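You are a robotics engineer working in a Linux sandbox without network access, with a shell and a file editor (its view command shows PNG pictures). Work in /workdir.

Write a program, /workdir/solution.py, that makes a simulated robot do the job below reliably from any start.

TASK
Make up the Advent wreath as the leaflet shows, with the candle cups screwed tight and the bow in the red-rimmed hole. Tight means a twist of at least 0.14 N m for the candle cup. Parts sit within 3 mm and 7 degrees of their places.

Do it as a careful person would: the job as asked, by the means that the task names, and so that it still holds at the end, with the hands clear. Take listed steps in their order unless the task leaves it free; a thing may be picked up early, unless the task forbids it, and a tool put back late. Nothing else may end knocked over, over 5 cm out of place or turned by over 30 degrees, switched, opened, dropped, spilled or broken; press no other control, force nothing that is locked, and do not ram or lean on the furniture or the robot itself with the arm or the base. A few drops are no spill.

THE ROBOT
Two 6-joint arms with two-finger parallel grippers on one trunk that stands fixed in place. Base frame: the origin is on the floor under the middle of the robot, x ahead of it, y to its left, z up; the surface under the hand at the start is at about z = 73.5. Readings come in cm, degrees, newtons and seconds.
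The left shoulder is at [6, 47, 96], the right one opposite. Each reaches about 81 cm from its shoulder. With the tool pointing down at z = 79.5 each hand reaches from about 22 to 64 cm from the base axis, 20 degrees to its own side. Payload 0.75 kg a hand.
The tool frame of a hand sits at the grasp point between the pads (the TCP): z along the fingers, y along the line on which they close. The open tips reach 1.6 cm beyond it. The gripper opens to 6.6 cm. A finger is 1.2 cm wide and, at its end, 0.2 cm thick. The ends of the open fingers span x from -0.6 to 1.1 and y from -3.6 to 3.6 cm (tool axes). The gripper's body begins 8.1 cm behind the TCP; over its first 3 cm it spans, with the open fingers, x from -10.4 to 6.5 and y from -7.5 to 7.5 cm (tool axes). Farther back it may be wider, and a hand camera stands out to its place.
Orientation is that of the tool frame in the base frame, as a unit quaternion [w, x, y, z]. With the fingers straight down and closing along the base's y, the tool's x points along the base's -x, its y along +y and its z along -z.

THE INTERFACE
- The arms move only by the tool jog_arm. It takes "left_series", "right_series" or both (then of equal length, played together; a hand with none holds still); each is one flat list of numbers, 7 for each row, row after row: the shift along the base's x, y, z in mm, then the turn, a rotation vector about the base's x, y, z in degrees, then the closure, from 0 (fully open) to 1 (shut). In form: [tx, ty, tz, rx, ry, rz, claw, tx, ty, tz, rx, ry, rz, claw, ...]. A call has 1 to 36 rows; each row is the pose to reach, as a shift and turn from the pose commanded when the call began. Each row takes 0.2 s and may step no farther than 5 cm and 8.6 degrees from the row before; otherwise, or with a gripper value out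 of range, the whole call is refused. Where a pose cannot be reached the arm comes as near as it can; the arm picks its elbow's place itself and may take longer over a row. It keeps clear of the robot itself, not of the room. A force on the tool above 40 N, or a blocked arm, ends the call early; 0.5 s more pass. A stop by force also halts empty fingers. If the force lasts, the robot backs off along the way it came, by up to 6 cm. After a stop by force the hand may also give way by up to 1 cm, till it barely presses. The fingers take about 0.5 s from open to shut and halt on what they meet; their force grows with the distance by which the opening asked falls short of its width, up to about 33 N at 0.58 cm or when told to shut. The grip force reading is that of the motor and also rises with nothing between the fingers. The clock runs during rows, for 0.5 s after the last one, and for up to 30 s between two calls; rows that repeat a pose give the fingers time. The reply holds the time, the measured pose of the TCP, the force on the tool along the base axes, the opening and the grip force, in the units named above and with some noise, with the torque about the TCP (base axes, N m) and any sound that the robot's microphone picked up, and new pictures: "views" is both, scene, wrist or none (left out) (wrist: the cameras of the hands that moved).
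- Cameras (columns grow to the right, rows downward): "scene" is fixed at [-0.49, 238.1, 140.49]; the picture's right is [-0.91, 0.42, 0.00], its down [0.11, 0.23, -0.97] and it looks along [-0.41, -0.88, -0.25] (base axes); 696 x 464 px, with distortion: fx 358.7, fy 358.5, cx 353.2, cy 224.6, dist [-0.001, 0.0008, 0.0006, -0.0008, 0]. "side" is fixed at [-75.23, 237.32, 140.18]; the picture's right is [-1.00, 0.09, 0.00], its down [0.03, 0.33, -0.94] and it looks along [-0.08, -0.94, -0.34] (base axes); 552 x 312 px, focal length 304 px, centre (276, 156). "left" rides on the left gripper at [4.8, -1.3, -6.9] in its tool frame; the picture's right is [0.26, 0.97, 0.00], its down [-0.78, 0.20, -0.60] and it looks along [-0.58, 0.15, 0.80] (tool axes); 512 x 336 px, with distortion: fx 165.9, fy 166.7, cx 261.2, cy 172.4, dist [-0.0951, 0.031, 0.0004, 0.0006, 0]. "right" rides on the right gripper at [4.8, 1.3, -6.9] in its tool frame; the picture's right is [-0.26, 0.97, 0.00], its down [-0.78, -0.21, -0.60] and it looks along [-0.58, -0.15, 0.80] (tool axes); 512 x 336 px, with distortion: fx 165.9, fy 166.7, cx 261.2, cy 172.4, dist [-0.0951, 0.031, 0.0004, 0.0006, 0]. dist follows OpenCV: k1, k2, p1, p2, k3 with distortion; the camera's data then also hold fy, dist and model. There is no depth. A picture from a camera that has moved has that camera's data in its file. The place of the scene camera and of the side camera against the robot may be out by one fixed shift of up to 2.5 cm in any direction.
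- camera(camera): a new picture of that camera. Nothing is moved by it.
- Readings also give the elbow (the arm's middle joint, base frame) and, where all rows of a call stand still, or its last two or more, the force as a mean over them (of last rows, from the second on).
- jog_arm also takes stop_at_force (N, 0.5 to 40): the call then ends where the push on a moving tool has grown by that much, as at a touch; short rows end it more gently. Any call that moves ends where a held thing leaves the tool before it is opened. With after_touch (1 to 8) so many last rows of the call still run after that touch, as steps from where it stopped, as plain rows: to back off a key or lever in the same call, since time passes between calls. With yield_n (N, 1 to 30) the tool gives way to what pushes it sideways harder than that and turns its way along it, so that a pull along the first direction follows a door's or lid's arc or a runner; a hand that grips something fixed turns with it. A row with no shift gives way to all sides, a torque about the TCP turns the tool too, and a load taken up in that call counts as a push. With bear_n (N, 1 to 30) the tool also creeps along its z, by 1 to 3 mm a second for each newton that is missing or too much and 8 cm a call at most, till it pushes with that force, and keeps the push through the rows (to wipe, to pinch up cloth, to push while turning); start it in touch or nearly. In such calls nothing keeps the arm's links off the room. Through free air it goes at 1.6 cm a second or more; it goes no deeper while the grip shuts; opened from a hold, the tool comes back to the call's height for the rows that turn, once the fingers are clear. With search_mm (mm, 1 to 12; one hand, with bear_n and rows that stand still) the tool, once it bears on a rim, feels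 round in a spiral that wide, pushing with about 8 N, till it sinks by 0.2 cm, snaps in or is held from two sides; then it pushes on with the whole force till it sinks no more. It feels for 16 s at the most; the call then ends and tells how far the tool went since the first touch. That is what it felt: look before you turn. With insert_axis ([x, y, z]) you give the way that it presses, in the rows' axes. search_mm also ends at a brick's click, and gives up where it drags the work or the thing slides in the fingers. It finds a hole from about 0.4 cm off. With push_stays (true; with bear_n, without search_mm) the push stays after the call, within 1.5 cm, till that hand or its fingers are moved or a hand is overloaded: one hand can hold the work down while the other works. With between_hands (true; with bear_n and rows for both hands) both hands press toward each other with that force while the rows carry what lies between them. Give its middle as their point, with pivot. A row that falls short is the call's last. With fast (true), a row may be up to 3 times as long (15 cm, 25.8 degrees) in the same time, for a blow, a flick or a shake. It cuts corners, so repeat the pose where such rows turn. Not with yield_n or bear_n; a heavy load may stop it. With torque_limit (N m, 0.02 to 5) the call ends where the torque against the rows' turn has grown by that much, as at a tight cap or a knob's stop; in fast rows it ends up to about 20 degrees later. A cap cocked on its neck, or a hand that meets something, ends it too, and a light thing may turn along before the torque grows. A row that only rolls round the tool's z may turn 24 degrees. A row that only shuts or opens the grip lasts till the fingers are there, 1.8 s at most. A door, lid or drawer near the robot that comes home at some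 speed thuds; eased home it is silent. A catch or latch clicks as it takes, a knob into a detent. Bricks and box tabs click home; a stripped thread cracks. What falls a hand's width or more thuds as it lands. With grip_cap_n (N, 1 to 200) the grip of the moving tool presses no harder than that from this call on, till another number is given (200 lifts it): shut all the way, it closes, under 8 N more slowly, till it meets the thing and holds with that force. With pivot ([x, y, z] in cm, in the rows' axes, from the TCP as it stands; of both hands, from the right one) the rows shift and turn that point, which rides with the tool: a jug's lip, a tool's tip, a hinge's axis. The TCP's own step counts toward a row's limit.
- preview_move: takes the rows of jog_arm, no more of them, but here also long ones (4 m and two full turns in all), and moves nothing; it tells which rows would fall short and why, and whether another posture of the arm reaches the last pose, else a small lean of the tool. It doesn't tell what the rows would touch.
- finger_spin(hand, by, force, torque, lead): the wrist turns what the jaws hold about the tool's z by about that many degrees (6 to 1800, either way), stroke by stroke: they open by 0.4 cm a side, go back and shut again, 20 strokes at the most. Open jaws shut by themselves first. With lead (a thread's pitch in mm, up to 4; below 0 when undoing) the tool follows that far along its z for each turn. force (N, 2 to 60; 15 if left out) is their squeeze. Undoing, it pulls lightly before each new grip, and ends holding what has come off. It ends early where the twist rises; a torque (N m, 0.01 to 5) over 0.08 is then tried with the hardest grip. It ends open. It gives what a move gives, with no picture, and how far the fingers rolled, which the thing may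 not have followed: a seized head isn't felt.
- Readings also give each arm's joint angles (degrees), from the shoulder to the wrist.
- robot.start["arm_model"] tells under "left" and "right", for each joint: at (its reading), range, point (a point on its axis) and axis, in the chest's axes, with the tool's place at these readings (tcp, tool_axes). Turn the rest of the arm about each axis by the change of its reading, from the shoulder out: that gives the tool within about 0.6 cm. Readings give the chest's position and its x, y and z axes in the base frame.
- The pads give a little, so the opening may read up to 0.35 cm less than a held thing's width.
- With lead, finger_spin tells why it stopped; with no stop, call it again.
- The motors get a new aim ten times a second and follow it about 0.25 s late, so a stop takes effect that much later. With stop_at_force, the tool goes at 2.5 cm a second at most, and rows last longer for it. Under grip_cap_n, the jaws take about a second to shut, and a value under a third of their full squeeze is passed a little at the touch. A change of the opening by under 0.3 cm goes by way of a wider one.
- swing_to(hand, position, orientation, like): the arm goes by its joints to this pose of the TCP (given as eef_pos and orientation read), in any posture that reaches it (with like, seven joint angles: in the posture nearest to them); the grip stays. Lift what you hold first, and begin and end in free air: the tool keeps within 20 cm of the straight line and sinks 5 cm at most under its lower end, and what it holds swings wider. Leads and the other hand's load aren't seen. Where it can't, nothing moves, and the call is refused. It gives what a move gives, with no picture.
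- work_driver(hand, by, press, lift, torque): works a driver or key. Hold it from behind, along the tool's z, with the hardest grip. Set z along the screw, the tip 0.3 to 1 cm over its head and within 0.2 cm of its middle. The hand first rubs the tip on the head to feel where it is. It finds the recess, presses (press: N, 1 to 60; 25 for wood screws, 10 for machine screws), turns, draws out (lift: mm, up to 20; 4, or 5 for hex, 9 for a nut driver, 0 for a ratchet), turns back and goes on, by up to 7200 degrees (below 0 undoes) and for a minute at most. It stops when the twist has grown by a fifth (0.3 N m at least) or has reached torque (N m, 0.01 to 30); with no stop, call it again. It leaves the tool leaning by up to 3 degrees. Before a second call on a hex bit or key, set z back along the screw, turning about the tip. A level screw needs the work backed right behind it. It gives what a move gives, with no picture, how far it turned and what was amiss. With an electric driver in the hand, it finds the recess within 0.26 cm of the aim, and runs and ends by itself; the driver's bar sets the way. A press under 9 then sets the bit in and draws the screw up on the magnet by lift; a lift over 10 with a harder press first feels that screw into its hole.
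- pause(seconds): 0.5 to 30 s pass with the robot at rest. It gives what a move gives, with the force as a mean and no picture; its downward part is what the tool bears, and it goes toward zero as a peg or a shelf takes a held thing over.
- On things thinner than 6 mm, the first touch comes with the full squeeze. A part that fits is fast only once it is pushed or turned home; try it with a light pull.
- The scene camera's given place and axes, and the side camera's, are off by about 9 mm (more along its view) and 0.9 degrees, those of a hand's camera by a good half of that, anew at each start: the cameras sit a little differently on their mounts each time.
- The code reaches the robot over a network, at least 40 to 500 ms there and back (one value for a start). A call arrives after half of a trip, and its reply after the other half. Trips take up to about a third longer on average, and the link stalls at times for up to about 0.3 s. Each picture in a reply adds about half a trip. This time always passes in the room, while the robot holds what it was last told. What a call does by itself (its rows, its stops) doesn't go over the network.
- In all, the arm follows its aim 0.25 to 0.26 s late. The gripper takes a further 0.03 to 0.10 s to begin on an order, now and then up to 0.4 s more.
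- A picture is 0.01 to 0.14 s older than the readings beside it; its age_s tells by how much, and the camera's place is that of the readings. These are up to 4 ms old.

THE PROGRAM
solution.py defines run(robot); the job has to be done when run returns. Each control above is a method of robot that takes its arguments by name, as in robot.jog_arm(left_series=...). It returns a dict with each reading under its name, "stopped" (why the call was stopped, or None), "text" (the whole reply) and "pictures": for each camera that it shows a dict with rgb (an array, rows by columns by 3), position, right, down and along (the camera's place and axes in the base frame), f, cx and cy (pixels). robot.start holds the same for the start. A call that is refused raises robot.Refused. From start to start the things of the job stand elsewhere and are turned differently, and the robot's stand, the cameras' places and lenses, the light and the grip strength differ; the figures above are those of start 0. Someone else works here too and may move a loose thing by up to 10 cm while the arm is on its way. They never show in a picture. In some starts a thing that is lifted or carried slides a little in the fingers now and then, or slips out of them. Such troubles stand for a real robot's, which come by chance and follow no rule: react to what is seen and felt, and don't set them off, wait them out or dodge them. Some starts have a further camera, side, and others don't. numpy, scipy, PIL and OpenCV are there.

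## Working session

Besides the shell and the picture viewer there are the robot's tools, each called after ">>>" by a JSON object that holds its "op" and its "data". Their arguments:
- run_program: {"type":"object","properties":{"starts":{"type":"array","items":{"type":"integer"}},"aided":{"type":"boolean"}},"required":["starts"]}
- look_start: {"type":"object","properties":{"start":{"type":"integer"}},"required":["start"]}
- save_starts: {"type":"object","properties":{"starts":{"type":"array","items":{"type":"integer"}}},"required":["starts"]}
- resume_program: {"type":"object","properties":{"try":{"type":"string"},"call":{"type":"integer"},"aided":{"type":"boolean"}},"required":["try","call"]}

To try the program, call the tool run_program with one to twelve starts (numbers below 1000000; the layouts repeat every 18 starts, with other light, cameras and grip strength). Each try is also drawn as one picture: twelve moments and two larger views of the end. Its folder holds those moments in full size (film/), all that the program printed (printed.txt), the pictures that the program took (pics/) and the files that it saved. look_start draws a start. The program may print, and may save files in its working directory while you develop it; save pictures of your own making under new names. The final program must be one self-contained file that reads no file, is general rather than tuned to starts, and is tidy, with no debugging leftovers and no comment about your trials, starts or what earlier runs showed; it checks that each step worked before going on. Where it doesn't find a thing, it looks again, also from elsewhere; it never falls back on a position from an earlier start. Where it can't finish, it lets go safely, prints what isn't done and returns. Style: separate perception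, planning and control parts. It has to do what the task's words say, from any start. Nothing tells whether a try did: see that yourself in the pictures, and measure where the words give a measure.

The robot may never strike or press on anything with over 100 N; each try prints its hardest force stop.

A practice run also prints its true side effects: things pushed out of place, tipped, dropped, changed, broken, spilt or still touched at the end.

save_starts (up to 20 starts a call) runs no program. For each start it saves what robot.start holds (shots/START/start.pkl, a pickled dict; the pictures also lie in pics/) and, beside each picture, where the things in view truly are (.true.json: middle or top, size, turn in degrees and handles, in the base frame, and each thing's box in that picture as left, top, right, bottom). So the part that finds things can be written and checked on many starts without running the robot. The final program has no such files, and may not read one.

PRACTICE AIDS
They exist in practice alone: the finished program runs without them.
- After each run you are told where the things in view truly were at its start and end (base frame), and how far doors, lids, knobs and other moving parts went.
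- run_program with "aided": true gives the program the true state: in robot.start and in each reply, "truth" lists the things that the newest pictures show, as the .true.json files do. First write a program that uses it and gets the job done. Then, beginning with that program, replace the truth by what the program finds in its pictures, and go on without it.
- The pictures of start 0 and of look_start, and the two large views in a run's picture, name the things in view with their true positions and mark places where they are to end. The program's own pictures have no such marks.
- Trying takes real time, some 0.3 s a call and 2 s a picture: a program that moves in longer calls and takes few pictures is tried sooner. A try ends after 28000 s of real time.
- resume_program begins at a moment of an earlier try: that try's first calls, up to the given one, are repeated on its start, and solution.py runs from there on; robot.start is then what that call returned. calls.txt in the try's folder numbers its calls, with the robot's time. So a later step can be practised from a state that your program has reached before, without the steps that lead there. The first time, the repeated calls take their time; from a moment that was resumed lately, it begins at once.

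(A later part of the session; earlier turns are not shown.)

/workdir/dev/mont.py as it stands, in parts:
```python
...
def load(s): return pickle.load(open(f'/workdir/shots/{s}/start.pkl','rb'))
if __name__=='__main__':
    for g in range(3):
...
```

View /workdir/view/m0.png

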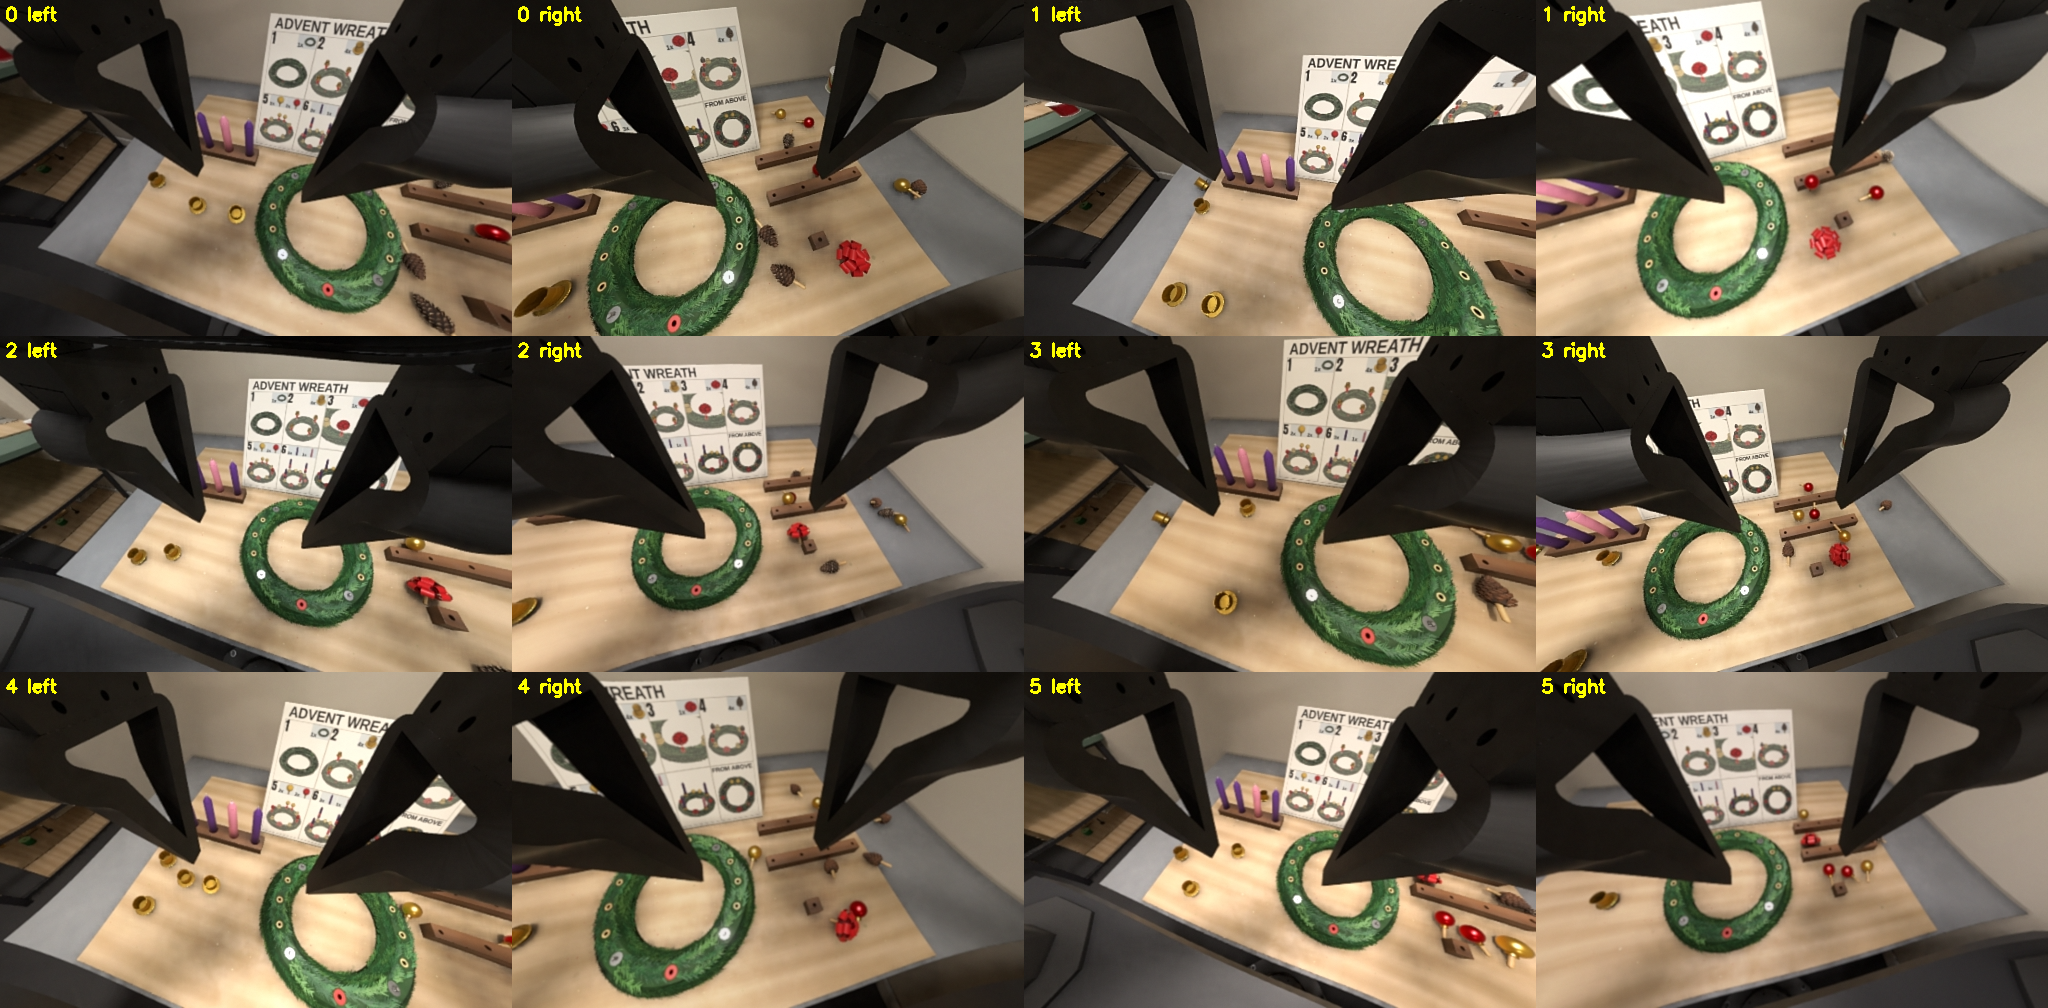

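View /workdir/view/m1.png

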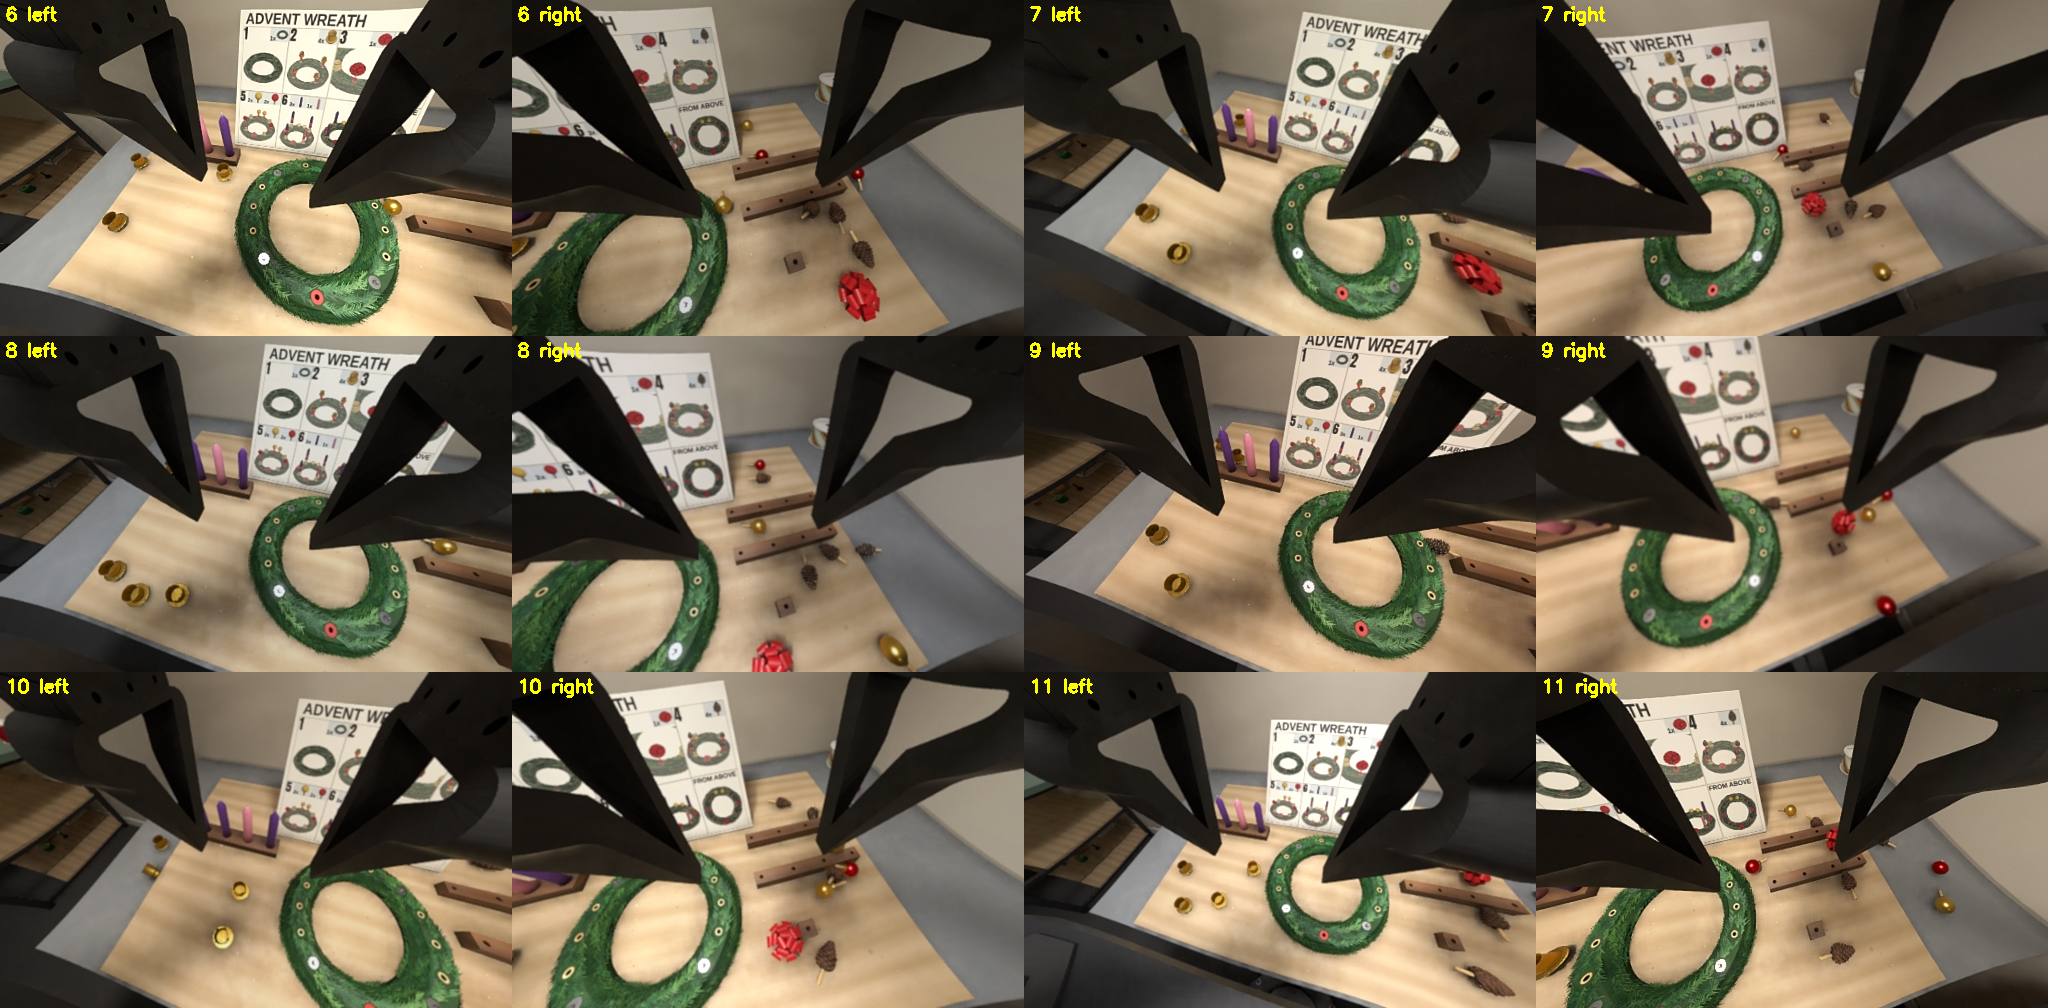

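View /workdir/view/m2.png

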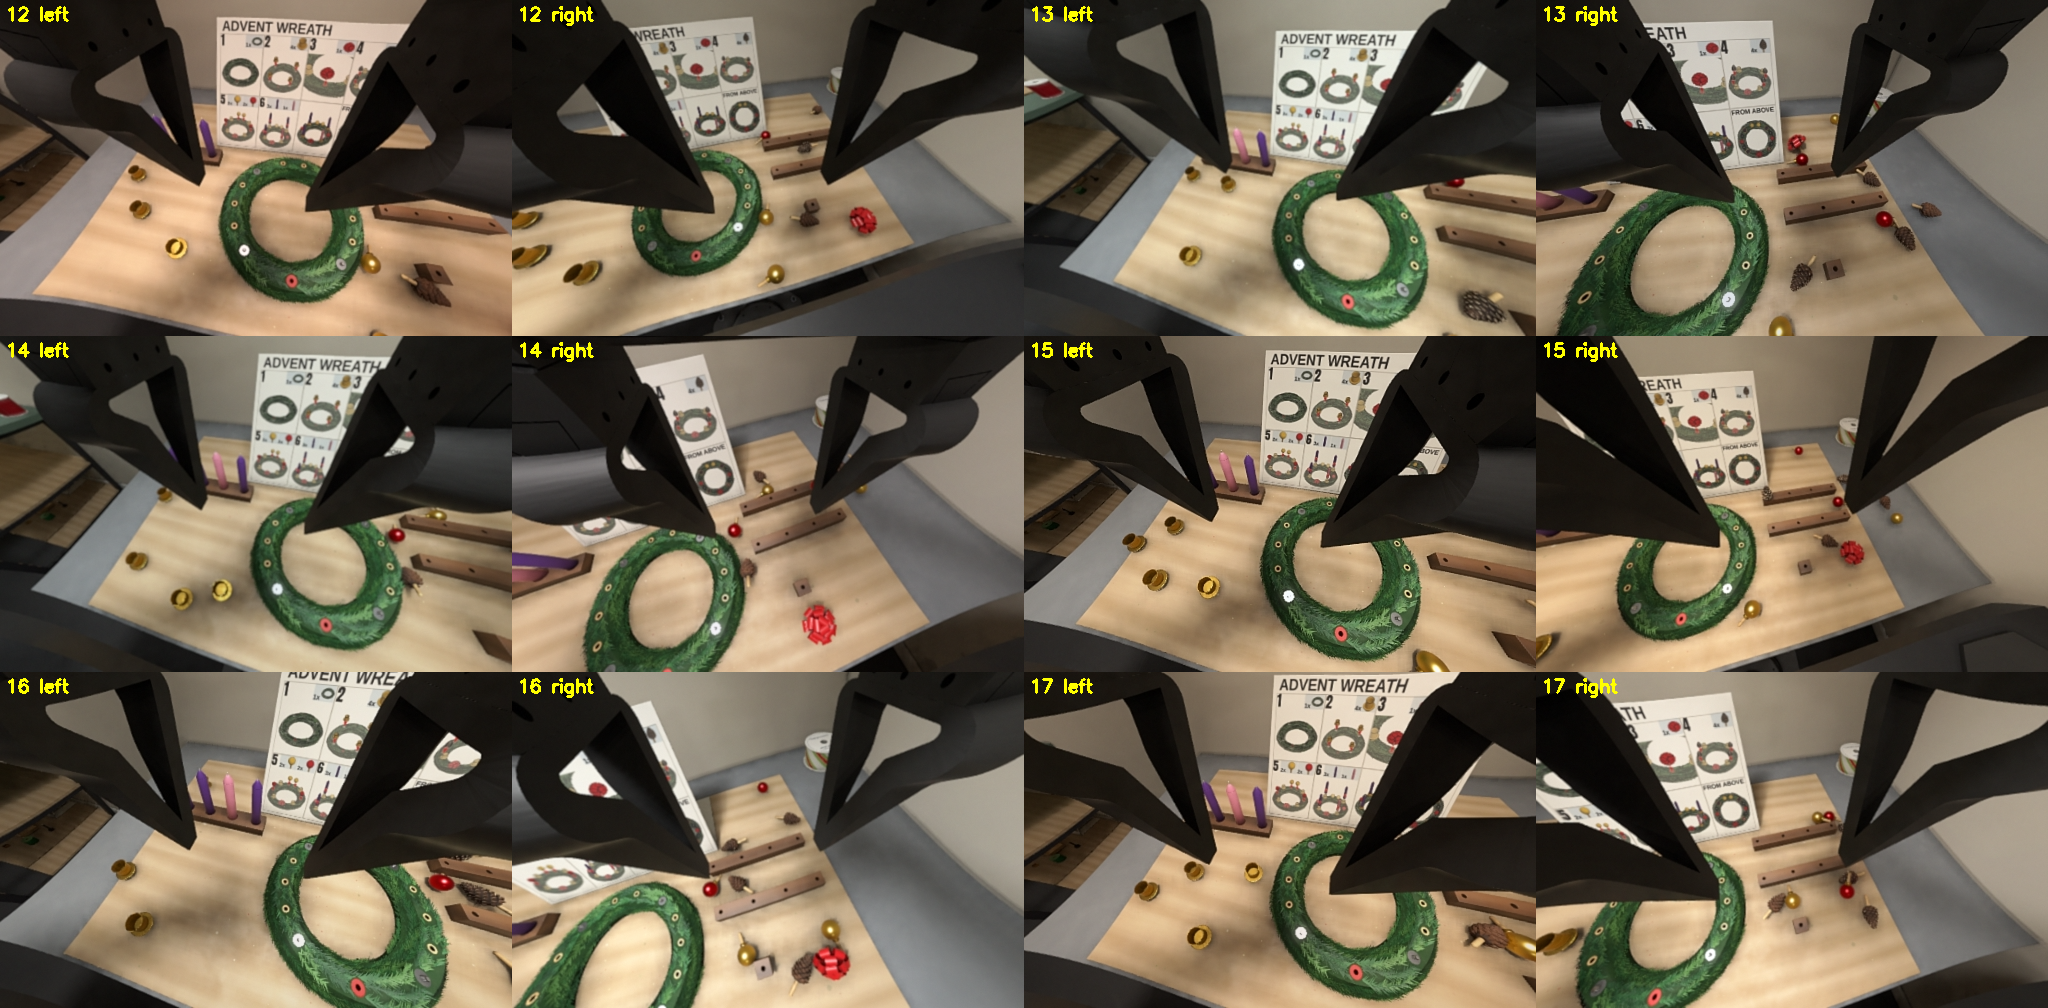

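```bash
cd /workdir; cat > dev/lst.py <<'E'
import json,sys
for s in range(18):
    t=json.load(open(f'shots/{s}/pics/000_scene.true.json'))['things']
    print('START',s,len(t))
    for k in ('candle cup','bow','pine','bauble','e candle','k candle'):
        print('  ',k,' '.join(f"{x['name'][0]}({x['centre'][0]:.0f},{x['centre'][1]:.0f},{x['centre'][2]:.1f} y{x['yaw']:.0f} t{x['tilt']})" for x in t if k in x['name']))
E
python3 dev/lst.py
```

```text
START 0 16
   candle cup c(40,36,76.0 y-146 t0) c(38,23,76.0 y-84 t0) c(38,14,76.0 y171 t0)
   bow b(29,-34,77.0 y162 t0)
   pine p(30,-23,75.9 y-63 t94) p(59,-34,75.9 y48 t94) p(36,-58,75.0 y36 t94) p(38,-21,75.9 y105 t94)
   bauble r(64,-41,75.6 y0 t70) r(47,-38,75.6 y-129 t70) g(70,-35,75.6 y13 t70) g(37,-55,75.3 y67 t101)
   e candle p(54,32,81.2 y-90 t0) p(54,27,81.2 y-90 t0) p(54,16,81.2 y-90 t0)
   k candle p(54,21,81.2 y-90 t0)
START 1 16
   candle cup c(51,51,75.3 y111 t52) c(26,42,76.0 y174 t0) c(27,35,76.0 y126 t0) c(44,47,76.0 y79 t0)
   bow b(31,-14,77.0 y78 t0)
   pine p(50,-34,75.9 y135 t94) p(54,-38,75.6 y63 t51) p(58,-40,75.0 y35 t96) p(44,-38,75.7 y61 t50)
   bauble r(36,-28,75.6 y164 t71) r(42,-16,77.3 y-5 t3) g(48,-30,75.6 y-62 t70)
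   e candle p(54,42,81.2 y-90 t0) p(54,37,81.2 y-90 t0) p(54,26,81.2 y-90 t0)
   k candle p(54,31,81.2 y-90 t0)
START 2 16
   candle cup c(32,30,76.0 y159 t0) c(29,39,76.0 y-49 t0) c(58,37,76.0 y103 t0) c(56,50,75.1 y-91 t0)
   bow b(37,-24,76.2 y-103 t48)
   pine p(57,-30,76.2 y-26 t113) p(42,-51,75.3 y43 t118) p(28,-29,75.9 y-5 t94) p(38,-53,75.0 y158 t94)
   bauble r(49,-25,75.6 y129 t71) g(47,-23,77.0 y172 t25) g(34,-56,74.7 y-53 t71)
   e candle p(54,37,81.2 y-90 t0) p(54,32,81.2 y-90 t0) p(54,21,81.2 y-90 t0)
   k candle p(54,26,81.2 y-90 t0)
START 3 16
   candle cup c(28,22,76.0 y119 t0) c(40,46,75.3 y-152 t53) c(47,25,76.0 y-149 t0) c(55,46,75.3 y-157 t53)
   bow b(35,-32,76.2 y-62 t47)
   pine p(39,-20,75.9 y-108 t94) p(46,-53,75.0 y-175 t94)
   bauble r(50,-30,76.0 y-111 t92) r(60,-30,75.6 y102 t71) g(50,-24,75.6 y93 t71) g(41,-34,76.4 y-128 t111)
   e candle p(54,37,81.2 y-90 t0) p(54,32,81.2 y-90 t0) p(54,21,81.2 y-90 t0)
   k candle p(54,26,81.2 y-90 t0)
START 4 16
   candle cup c(40,32,76.0 y-91 t0) c(32,43,76.0 y-137 t0) c(43,44,76.0 y66 t0)
   bow b(29,-24,76.2 y-31 t48)
   pine p(50,-49,75.0 y167 t94) p(39,-38,76.2 y-61 t117) p(40,-27,76.2 y69 t118) p(65,-28,75.9 y102 t94)
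   bauble r(47,-27,75.6 y130 t70) r(30,-28,75.6 y139 t70) g(46,-11,75.6 y162 t71) g(58,-32,75.6 y89 t71)
   e candle p(54,42,81.2 y-90 t0) p(54,37,81.2 y-90 t0) p(54,26,81.2 y-90 t0)
   k candle p(54,31,81.2 y-90 t0)
START 5 16
   candle cup c(40,27,76.0 y-89 t0) c(27,33,76.0 y28 t0) c(34,41,76.0 y176 t0) c(63,28,76.0 y-8 t0)
   bow b(48,-22,76.2 y-131 t47)
   pine p(55,-38,78.0 y-79 t2) p(49,-39,75.9 y170 t94) p(46,-43,75.8 y36 t68)
   bauble r(38,-24,75.6 y98 t71) r(37,-30,75.6 y159 t70) g(37,-34,75.6 y75 t71) g(60,-23,75.6 y34 t70)
   e candle p(54,37,81.2 y-90 t0) p(54,32,81.2 y-90 t0) p(54,21,81.2 y-90 t0)
   k candle p(54,26,81.2 y-90 t0)
START 6 16
   candle cup c(60,36,76.0 y-51 t0) c(48,20,76.0 y178 t0) c(47,43,76.0 y-44 t0)
   bow b(27,-32,77.0 y74 t0)
   pine p(56,-47,75.3 y-89 t118) p(41,-31,76.2 y27 t118) p(38,-36,75.9 y-103 t94) p(32,-37,75.9 y90 t94)
   bauble r(45,-46,74.7 y-38 t70) r(57,-25,75.6 y2 t70) g(70,-25,75.6 y-4 t70) g(48,-16,75.6 y89 t71)
   e candle p(54,37,81.2 y-90 t0) p(54,32,81.2 y-90 t0) p(54,21,81.2 y-90 t0)
   k candle p(54,26,81.2 y-90 t0)
START 7 16
   candle cup c(53,46,75.3 y-59 t52) c(29,40,76.0 y45 t0) c(61,33,76.0 y121 t0) c(26,29,76.0 y-74 t0)
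   bow b(40,-22,77.0 y9 t0)
   pine p(51,-23,75.9 y172 t94) p(35,-35,75.9 y172 t94) p(38,-31,75.9 y46 t94) p(66,-36,75.9 y-94 t94)
   bauble r(51,-40,75.6 y-10 t70) r(56,-18,75.6 y26 t70) g(23,-32,75.6 y-130 t70)
   e candle p(54,37,81.2 y-90 t0) p(54,32,81.2 y-90 t0) p(54,21,81.2 y-90 t0)
   k candle p(54,26,81.2 y-90 t0)
START 8 16
   candle cup c(26,32,76.0 y23 t0) c(28,25,76.0 y135 t0) c(28,39,76.0 y-99 t0) c(56,42,76.0 y-3 t0)
   bow b(28,-21,77.0 y-31 t0)
   pine p(63,-29,75.9 y161 t94) p(39,-38,75.9 y-53 t94) p(38,-31,75.9 y-82 t94) p(38,-46,75.0 y-19 t84)
   bauble r(69,-30,75.6 y30 t70) g(50,-24,75.6 y89 t70) g(23,-39,75.6 y-166 t70)
   e candle p(54,37,81.2 y-90 t0) p(54,32,81.2 y-90 t0) p(54,21,81.2 y-90 t0)
   k candle p(54,26,81.2 y-90 t0)
START 9 16
   candle cup c(59,33,76.0 y-166 t0) c(26,30,76.0 y67 t0) c(63,40,76.0 y44 t0) c(33,39,76.0 y156 t0)
   bow b(38,-28,76.3 y-165 t47)
   pine p(47,-16,75.9 y-22 t94) p(50,-47,75.0 y-133 t94) p(45,-50,75.0 y48 t94)
   bauble r(21,-29,75.3 y-141 t55) r(41,-41,75.6 y-101 t70) g(39,-35,75.6 y-64 t71) g(70,-29,75.6 y-32 t70)
   e candle p(54,37,81.2 y-90 t0) p(54,32,81.2 y-90 t0) p(54,21,81.2 y-90 t0)
   k candle p(54,26,81.2 y-90 t0)
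START 10 16
   candle cup c(41,24,76.0 y-65 t0) c(40,46,75.3 y156 t53) c(47,48,75.1 y-8 t0)
   bow b(33,-21,77.0 y-23 t0)
   pine p(58,-37,75.9 y-114 t94) p(64,-30,75.9 y162 t94) p(29,-26,75.9 y-137 t94) p(41,-34,76.3 y33 t119)
   bauble r(42,-36,76.6 y-167 t119) r(65,-55,74.7 y-72 t70) g(39,-32,76.4 y2 t109) g(46,-36,77.6 y30 t4)
   e candle p(54,37,81.2 y-90 t0) p(54,32,81.2 y-90 t0) p(54,21,81.2 y-90 t0)
   k candle p(54,26,81.2 y-90 t0)
START 11 16
   candle cup c(31,25,76.0 y164 t0) c(28,33,76.0 y-92 t0) c(41,19,76.0 y128 t0)
   bow b(51,-36,76.3 y-50 t47)
   pine p(48,-49,75.0 y102 t94) p(57,-34,76.2 y112 t117) p(40,-35,75.9 y-108 t94) p(29,-27,75.9 y171 t94)
   bauble r(38,-59,74.7 y-161 t70) r(50,-17,75.6 y120 t71) g(31,-53,74.7 y56 t70) g(64,-28,75.6 y30 t70)
   e candle p(54,37,81.2 y-90 t0) p(54,32,81.2 y-90 t0) p(54,21,81.2 y-90 t0)
   k candle p(54,26,81.2 y-90 t0)
START 12 16
   candle cup c(31,26,76.0 y148 t0) c(45,43,76.0 y-57 t0) c(37,37,76.0 y-166 t0) c(63,39,76.0 y-132 t0)
   bow b(28,-29,77.0 y145 t0)
   pine p(65,-35,75.9 y-156 t94) p(57,-45,75.3 y73 t118) p(50,-26,75.9 y3 t94) p(31,-17,75.9 y141 t94)
   bauble r(57,-14,75.6 y19 t70) g(35,-10,75.6 y80 t70) g(23,-8,75.6 y86 t70)
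   e candle p(54,42,81.2 y-90 t0) p(54,37,81.2 y-90 t0) p(54,26,81.2 y-90 t0)
   k candle p(54,31,81.2 y-90 t0)
START 13 16
   candle cup c(63,40,76.0 y-62 t0) c(29,30,76.0 y-166 t0) c(46,29,76.0 y120 t0)
   bow b(63,-25,76.2 y-119 t47)
   pine p(50,-40,75.9 y-57 t94) p(37,-40,75.9 y-67 t94) p(40,-49,75.0 y132 t94) p(34,-20,75.9 y24 t94)
   bauble r(58,-24,75.6 y179 t71) r(39,-39,75.6 y138 t71) g(27,-16,75.6 y122 t71) g(74,-40,75.6 y-31 t70)
   e candle p(54,37,81.2 y-90 t0) p(54,32,81.2 y-90 t0) p(54,21,81.2 y-90 t0)
   k candle p(54,26,81.2 y-90 t0)
START 14 16
   candle cup c(30,38,76.0 y66 t0) c(30,18,76.0 y-88 t0) c(27,25,76.0 y52 t0)
   bow b(28,-25,77.0 y179 t0)
   pine p(57,-54,75.3 y-96 t118) p(40,-16,76.2 y-22 t118) p(57,-48,75.3 y60 t118) p(61,-26,75.9 y-83 t94)
   bauble r(50,-16,75.6 y-25 t71) r(52,-37,77.3 y-1 t5) g(56,-25,75.6 y18 t71) g(50,-50,74.7 y-69 t71)
   e candle p(54,37,81.2 y-90 t0) p(54,32,81.2 y-90 t0) p(54,21,81.2 y-90 t0)
   k candle p(54,26,81.2 y-90 t0)
START 15 16
   candle cup c(30,33,76.0 y-167 t0) c(35,43,76.0 y147 t0) c(31,23,76.0 y105 t0)
   bow b(34,-36,77.0 y-176 t0)
   pine p(54,-20,78.0 y-90 t0) p(39,-32,75.9 y128 t94) p(47,-54,75.3 y98 t118) p(57,-46,75.0 y-156 t82)
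   bauble r(48,-41,75.6 y-122 t70) r(74,-34,75.6 y0 t70) g(27,-12,75.6 y-156 t70) g(40,-56,74.7 y-96 t70)
   e candle p(54,37,81.2 y-90 t0) p(54,32,81.2 y-90 t0) p(54,21,81.2 y-90 t0)
   k candle p(54,26,81.2 y-90 t0)
START 16 16
   candle cup c(64,28,76.0 y-99 t0) c(28,24,76.0 y153 t0) c(35,33,76.0 y129 t0)
   bow b(32,-46,76.3 y100 t47)
   pine p(60,-49,75.9 y146 t94) p(48,-34,75.9 y-34 t94) p(31,-40,75.9 y-147 t94) p(58,-35,75.9 y-12 t94)
   bauble r(50,-29,75.6 y108 t70) r(74,-46,75.6 y-1 t70) g(37,-32,75.6 y-83 t70) g(34,-48,75.6 y123 t70)
   e candle p(54,27,81.2 y-90 t0) p(54,22,81.2 y-90 t0) p(54,11,81.2 y-90 t0)
   k candle p(54,16,81.2 y-90 t0)
START 17 16
   candle cup c(42,19,76.0 y-105 t0) c(28,25,76.0 y38 t0) c(33,40,76.0 y-113 t0)
   bow b(46,-43,77.0 y177 t0)
   pine p(40,-39,75.9 y-14 t94) p(52,-43,75.6 y65 t51) p(32,-39,75.9 y81 t94) p(38,-21,75.9 y-145 t94)
   bauble r(57,-41,75.6 y-35 t71) r(38,-37,76.8 y-166 t127) g(57,-38,76.5 y74 t111) g(40,-25,75.6 y-107 t71)
   e candle p(54,37,81.2 y-90 t0) p(54,32,81.2 y-90 t0) p(54,21,81.2 y-90 t0)
   k candle p(54,26,81.2 y-90 t0)
```

```bash
cd /workdir; cat > dev/lib0.py <<'E'
import numpy as np, cv2, time
from scipy.spatial.transform import Rotation as Rot
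def q2R(q): return Rot.from_quat([q[1],q[2],q[3],q[0]]).as_matrix()
def R2q(R):
    x,y,z,w=Rot.from_matrix(R).as_quat(); return [float(w),float(x),float(y),float(z)]
def rv(v): return Rot.from_rotvec(np.radians(v)).as_matrix()
def tov(R): return np.degrees(Rot.from_matrix(R).as_rotvec())
DOWN=np.diag([-1.,1,-1])
def ori(yaw=0,pitch=0,roll=0):
    return rv([0,0,yaw])@rv([0,-pitch,0])@rv([roll,0,0])@DOWN
class B:
    def __init__(s,robot):
        s.r=robot; s.last=robot.start; s.claw={'left':0.,'right':0.}
    def pose(s,h): return np.array(s.last[h+'_eef_pos'],float), q2R(s.last[h+'_orientation'])
    def go(s,h,p,R,claw=None,step=3.0,views=None,**kw):
        p0,R0=s.pose(h); d=np.array(p)-p0; w=tov(R@R0.T)
        if claw is not None: s.claw[h]=claw
        n=int(max(1,np.ceil(np.linalg.norm(d)/step),np.ceil(np.linalg.norm(w)/8)))
        rows=[]
        for i in range(1,n+1): rows+=list(d*10*i/n)+list(w*i/n)+[s.claw[h]]
        rows+=rows[-7:]
        if views: kw['views']=views
        s.last=s.r.jog_arm(**{h+'_series':[float(x) for x in rows]},**kw)
        return s.last
E
cat dev/lib0.py > solution.py; cat >> solution.py <<'E'
def run(robot):
    b=B(robot)
    print([x for x in dir(robot) if not x.startswith('_')])
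    r=b.go('right',[30,-35,100],ori(),claw=0)
    print(r['text'])
    r=b.go('left',[45,8,100],ori(0,50),claw=1,views='wrist'); print(r['text'])
    for p in ([52,12,97],[52,2,97],[52,-6,97],[52,-6,88],[52,2,88]):
        r=b.go('left',p,ori(0,65),views='wrist'); print(r['left_eef_pos'],r['left_joint angles'],r['stopped'])
    r=b.go('left',[45,2,100],ori(0,20),claw=0)
    r=b.go('left',[40,2,97],ori(0,0),claw=0,views='wrist'); print(r['text'])
    r=b.go('left',[33,10,85],ori(0,0),claw=0,views='wrist')
    r=b.go('left',[38,14,82],ori(0,0),claw=0,views='wrist')
    r=b.go('right',[30,-23,81],ori(0,0),claw=0,views='wrist')
    r=b.go('right',[29,-33,83],ori(0,0),claw=0,views='wrist')
    r=b.go('right',[46,-38,82],ori(0,0),claw=0,views='wrist')
    print(robot.preview_move(right_series=[100,0,0,0,0,0,0, 400,0,0,0,0,0,0]))
E
```

```text
(no output)
```

>>> {"op": "run_program", "data": {"starts": [0]}}

```text
start 0: the program ran to its end; ended at 25 s after 15 calls; force stops 0; side effects: none; picture: runs/003_start0/film.png
truly, at the start (base frame, cm): pink candle middle [53.6, 21.2, 81.2], turned -90.0 degrees; purple candle middle [53.6, 32.4, 81.2], turned -90.0 degrees; purple candle middle [53.6, 26.8, 81.2], turned -90.0 degrees; purple candle middle [53.6, 15.6, 81.2], turned -90.0 degrees; pine cone pick middle [29.9, -22.6, 75.9], turned -63.0 degrees; pine cone pick middle [59.0, -34.2, 75.9], turned 48.0 degrees; pine cone pick middle [36.3, -57.5, 75.0], turned 36.0 degrees; pine cone pick middle [37.9, -21.2, 75.9], turned 105.0 degrees; red bauble pick middle [63.8, -41.1, 75.6], turned 0.0 degrees; red bauble pick middle [47.2, -38.3, 75.6], turned -129.0 degrees; gold bauble pick middle [69.9, -34.8, 75.6], turned 13.0 degrees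; gold bauble pick middle [37.1, -54.9, 75.3], turned 67.0 degrees; bow pick middle [29.2, -33.8, 77.0], turned 162.0 degrees; candle cup middle [40.5, 35.7, 76.0], turned -146.0 degrees; candle cup middle [37.5, 23.2, 76.0], turned -84.0 degrees; candle cup middle [38.0, 14.2, 76.0], turned 171.0 degrees
truly, at the end (base frame, cm): pink candle middle [53.6, 21.2, 81.2], turned -90.0 degrees; purple candle middle [53.6, 32.4, 81.2], turned -90.0 degrees; purple candle middle [53.6, 26.8, 81.2], turned -90.0 degrees; purple candle middle [53.6, 15.6, 81.2], turned -90.0 degrees; pine cone pick middle [29.9, -22.6, 75.9], turned -63.0 degrees; pine cone pick middle [59.0, -34.2, 75.9], turned 48.0 degrees; pine cone pick middle [36.3, -57.5, 75.0], turned 36.0 degrees; red bauble pick middle [63.8, -41.1, 75.6], turned 0.0 degrees; red bauble pick middle [47.2, -38.3, 75.6], turned -129.0 degrees; gold bauble pick middle [69.9, -34.8, 75.6], turned 13.0 degrees; gold bauble pick middle [37.1, -54.9, 75.3], turned 67.0 degrees; bow pick middle [29.2, -33.8, 77.0], turned 162.0 degrees; candle cup middle [40.5, 35.7, 76.0], turned -146.0 degrees; candle cup middle [37.5, 23.2, 76.0], turned -84.0 degrees; candle cup middle [38.0, 14.2, 76.0], turned 171.0 degrees; candle cup middle [48.3, 32.2, 76.0], turned -81.0 degrees
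7.8, 26.8]
right_elbow: [3.93, -48.25, 126.24]
right joints allow a turn about the tool's z of: [140.0, -200.0]
chest position: [-0.0, -0.01, 96.01]
chest axes: [[1.0, 0.0, 0.0], [0.0, 1.0, 0.0], [0.0, 0.0, 1.0]]
time: 4.2
left_eef_pos: [45.14, 8.21, 100.52]
left_orientation: [0.423, 0.002, 0.906, -0.002]
left_wrist_force: [1.1, -1.6, 4.4]
left_wrist_torque: [0.1, 0.07, 0.03]
left_finger_gap: 0.01
left_grasp_force: 25.7
left_joint angles: [58.4, 21.7, 0.0, 84.4, -52.1, 55.4, 82.0]
left_elbow: [14.71, 32.66, 121.88]
right_eef_pos: [30.06, -34.7, 100.22]
right_orientation: [0.0, -0.001, 1.0, 0.002]
right_wrist_force: [5.4, 3.7, 1.8]
right_wrist_torque: [-0.06, 0.0, -0.07]
right_finger_gap: 6.63
right_grasp_force: 0.0
right_joint angles: [27.0, -15.6, 0.0, 117.8, 0.2, 77.8, 26.8]
right_elbow: [3.93, -48.25, 126.24]
left joints allow a turn about the tool's z of: [250.0, -90.0]
chest position: [-0.0, -0.01, 96.01]
chest axes: [[1.0, 0.0, 0.0], [0.0, 1.0, 0.0], [0.0, 0.0, 1.0]]
[51.91, 11.63, 97.03] [51.7, 26.4, 0.0, 93.0, -83.0, 45.2, 107.6] None
[51.77, 2.57, 96.11] [58.1, 40.9, 0.0, 68.8, -72.7, 53.6, 96.1] None
[52.26, -5.68, 96.8] [61.9, 68.0, 0.0, 15.2, -59.6, 68.4, 70.5] None
[52.02, -5.76, 88.22] [62.1, 68.6, 0.0, 30.4, -66.2, 61.2, 86.9] None
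[51.53, 1.79, 86.55] [58.7, 50.8, 0.0, 69.5, -79.9, 51.4, 108.3] None
time: 15.3
left_eef_pos: [40.08, 1.92, 96.3]
left_orientation: [-0.004, 0.001, 1.0, 0.004]
left_wrist_force: [7.6, -9.8, 0.9]
left_wrist_torque: [-0.1, -0.11, -0.03]
left_finger_gap: 6.57
left_grasp_force: 0.1
left_joint angles: [52.9, 53.6, 0.0, 22.3, 0.1, 104.8, 52.7]
left_elbow: [22.66, 24.86, 108.95]
right_eef_pos: [29.97, -34.78, 100.16]
right_orientation: [0.0, 0.0, 1.0, 0.002]
right_wrist_force: [2.4, 1.8, 0.0]
right_wrist_torque: [-0.07, -0.04, -0.03]
right_finger_gap: 6.63
right_grasp_force: 0.0
right_joint angles: [26.9, -15.8, 0.0, 118.0, 0.2, 77.8, 26.8]
right_elbow: [3.83, -48.02, 126.5]
left joints allow a turn about the tool's z of: [220.0, -120.0]
chest position: [-0.0, -0.01, 96.01]
chest axes: [[1.0, 0.0, 0.0], [0.0, 1.0, 0.0], [0.0, 0.0, 1.0]]
{'stopped': None, 'text': 'right hand would fall short: row 2 (row 2: joint 2 at its end (1 is at the shoulder); short by 20.3 cm and 0.0 degrees; no clear posture reaches the last pose from here)', 'right hand would fall short': 'row 2 (row 2: joint 2 at its end (1 is at the shoulder); short by 20.3 cm and 0.0 degrees; no clear posture reaches the last pose from here)', 'pictures': {}}
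```

```bash
cd /workdir; ls -R runs/003_start0 | head -80; head -5 runs/003_start0/printed.txt; cat runs/003_start0/calls.txt | cut -c1-200; cat > dev/sheet.py <<'E'
import sys, cv2, numpy as np
def sheet(files,out,cols=2,scale=2,rot=True,crop=None):
    ims=[]
    for f in files:
        im=cv2.imread(f)
        if crop: im=im[crop[1]:crop[3],crop[0]:crop[2]]
        if rot: im=cv2.rotate(im,cv2.ROTATE_180)
        im=cv2.resize(im,None,fx=scale,fy=scale,interpolation=cv2.INTER_CUBIC)
        cv2.putText(im,f.split('/')[-1],(5,16),0,0.5,(0,255,255),1)
        ims.append(im)
    h=max(i.shape[0] for i in ims); w=max(i.shape[1] for i in ims)
    ims=[cv2.copyMakeBorder(i,0,h-i.shape[0],0,w-i.shape[1],0) for i in ims]
    while len(ims)%cols: ims.append(np.zeros_like(ims[0]))
    cv2.imwrite(out,np.vstack([np.hstack(ims[i:i+cols]) for i in range(0,len(ims),cols)]))
if __name__=='__main__':
    import argparse
    a=argparse.ArgumentParser(); a.add_argument('files',nargs='+'); a.add_argument('-o',default='/workdir/view/s.png'); a.add_argument('-c',type=int,default=2); a.add_argument('-s',type=float,default=1.5); a.add_argument('--raw',action='store_true'); a.add_argument('--crop',type=int,nargs=4)
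    a=a.parse_args(); sheet(a.files,a.o,a.c,a.s,not a.raw,a.crop)
E
python3 dev/sheet.py runs/003_start0/pics/00[3-8]_left.png -s 2
```

```text
runs/003_start0:
calls.txt
film
film.png
pics
printed.txt
solution.py

runs/003_start0/film:
00_0s.png
01_0s.png
02_6s.png
03_6s.png
04_12s.png
05_12s.png
06_18s.png
07_18s.png
08_23s.png
09_23s.png
10_25s.png
11_25s.png

runs/003_start0/pics:
000_left.json
000_left.png
000_right.json
000_right.png
000_scene.json
000_scene.png
000_side.json
000_side.png
002_left.json
002_left.png
003_left.json
003_left.png
005_left.json
005_left.png
006_left.json
006_left.png
007_left.json
007_left.png
008_left.json
008_left.png
011_left.json
011_left.png
012_left.json
012_left.png
014_left.json
014_left.png
015_right.json
015_right.png
016_right.json
016_right.png
018_right.json
018_right.png
['Refused', 'start']
time: 2.0
left_eef_pos: [34.0, 9.41, 103.51]
left_orientation: [-0.008, 0.002, 1.0, 0.008]
left_wrist_force: [2.3, -3.4, 2.4]
1 2.0 s jog_arm
2 4.2 s jog_arm
3 5.7 s jog_arm
4 7.3 s jog_arm
5 8.8 s jog_arm
6 10.4 s jog_arm
7 11.8 s jog_arm
8 13.9 s jog_arm
9 15.3 s jog_arm
10 17.5 s jog_arm
11 18.9 s jog_arm
12 21.4 s jog_arm
13 23.0 s jog_arm
14 25.1 s jog_arm
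15 25.2 s preview_move
```

View /workdir/view/s.png

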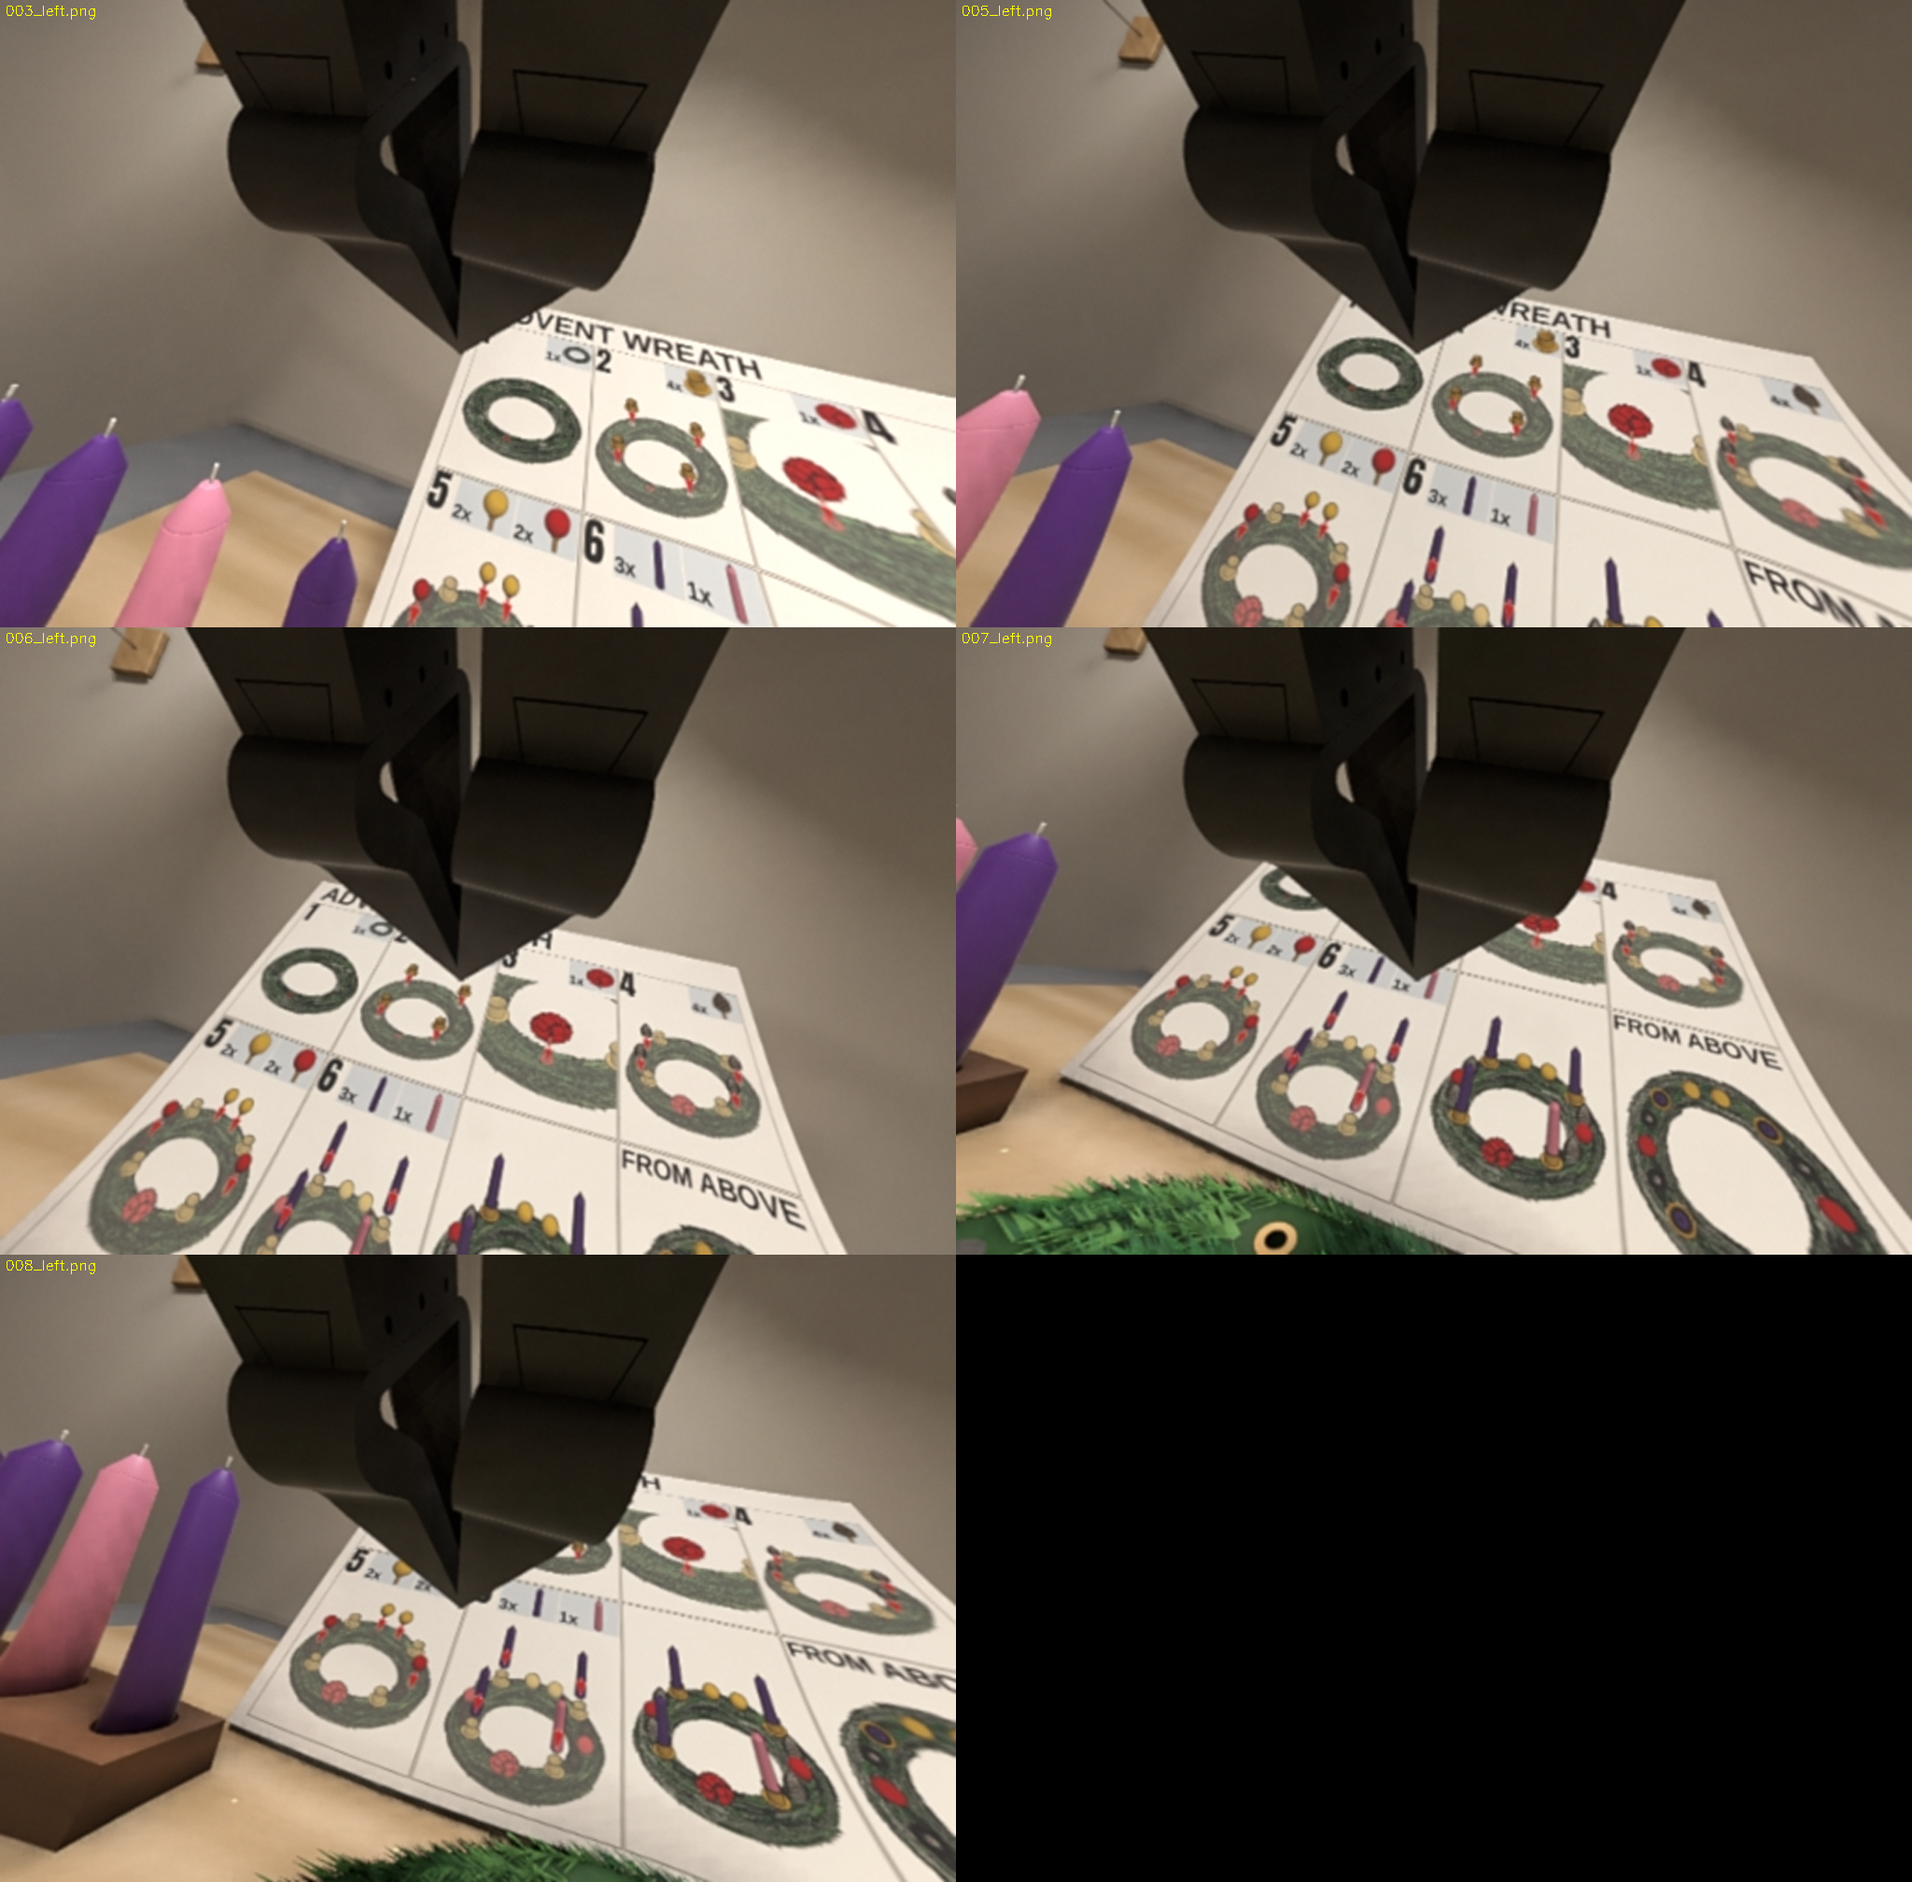

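```bash
cd /workdir; python3 dev/sheet.py runs/003_start0/pics/01[124]_left.png runs/003_start0/pics/01[568]_right.png -s 1.6
```

```text
(no output)
```

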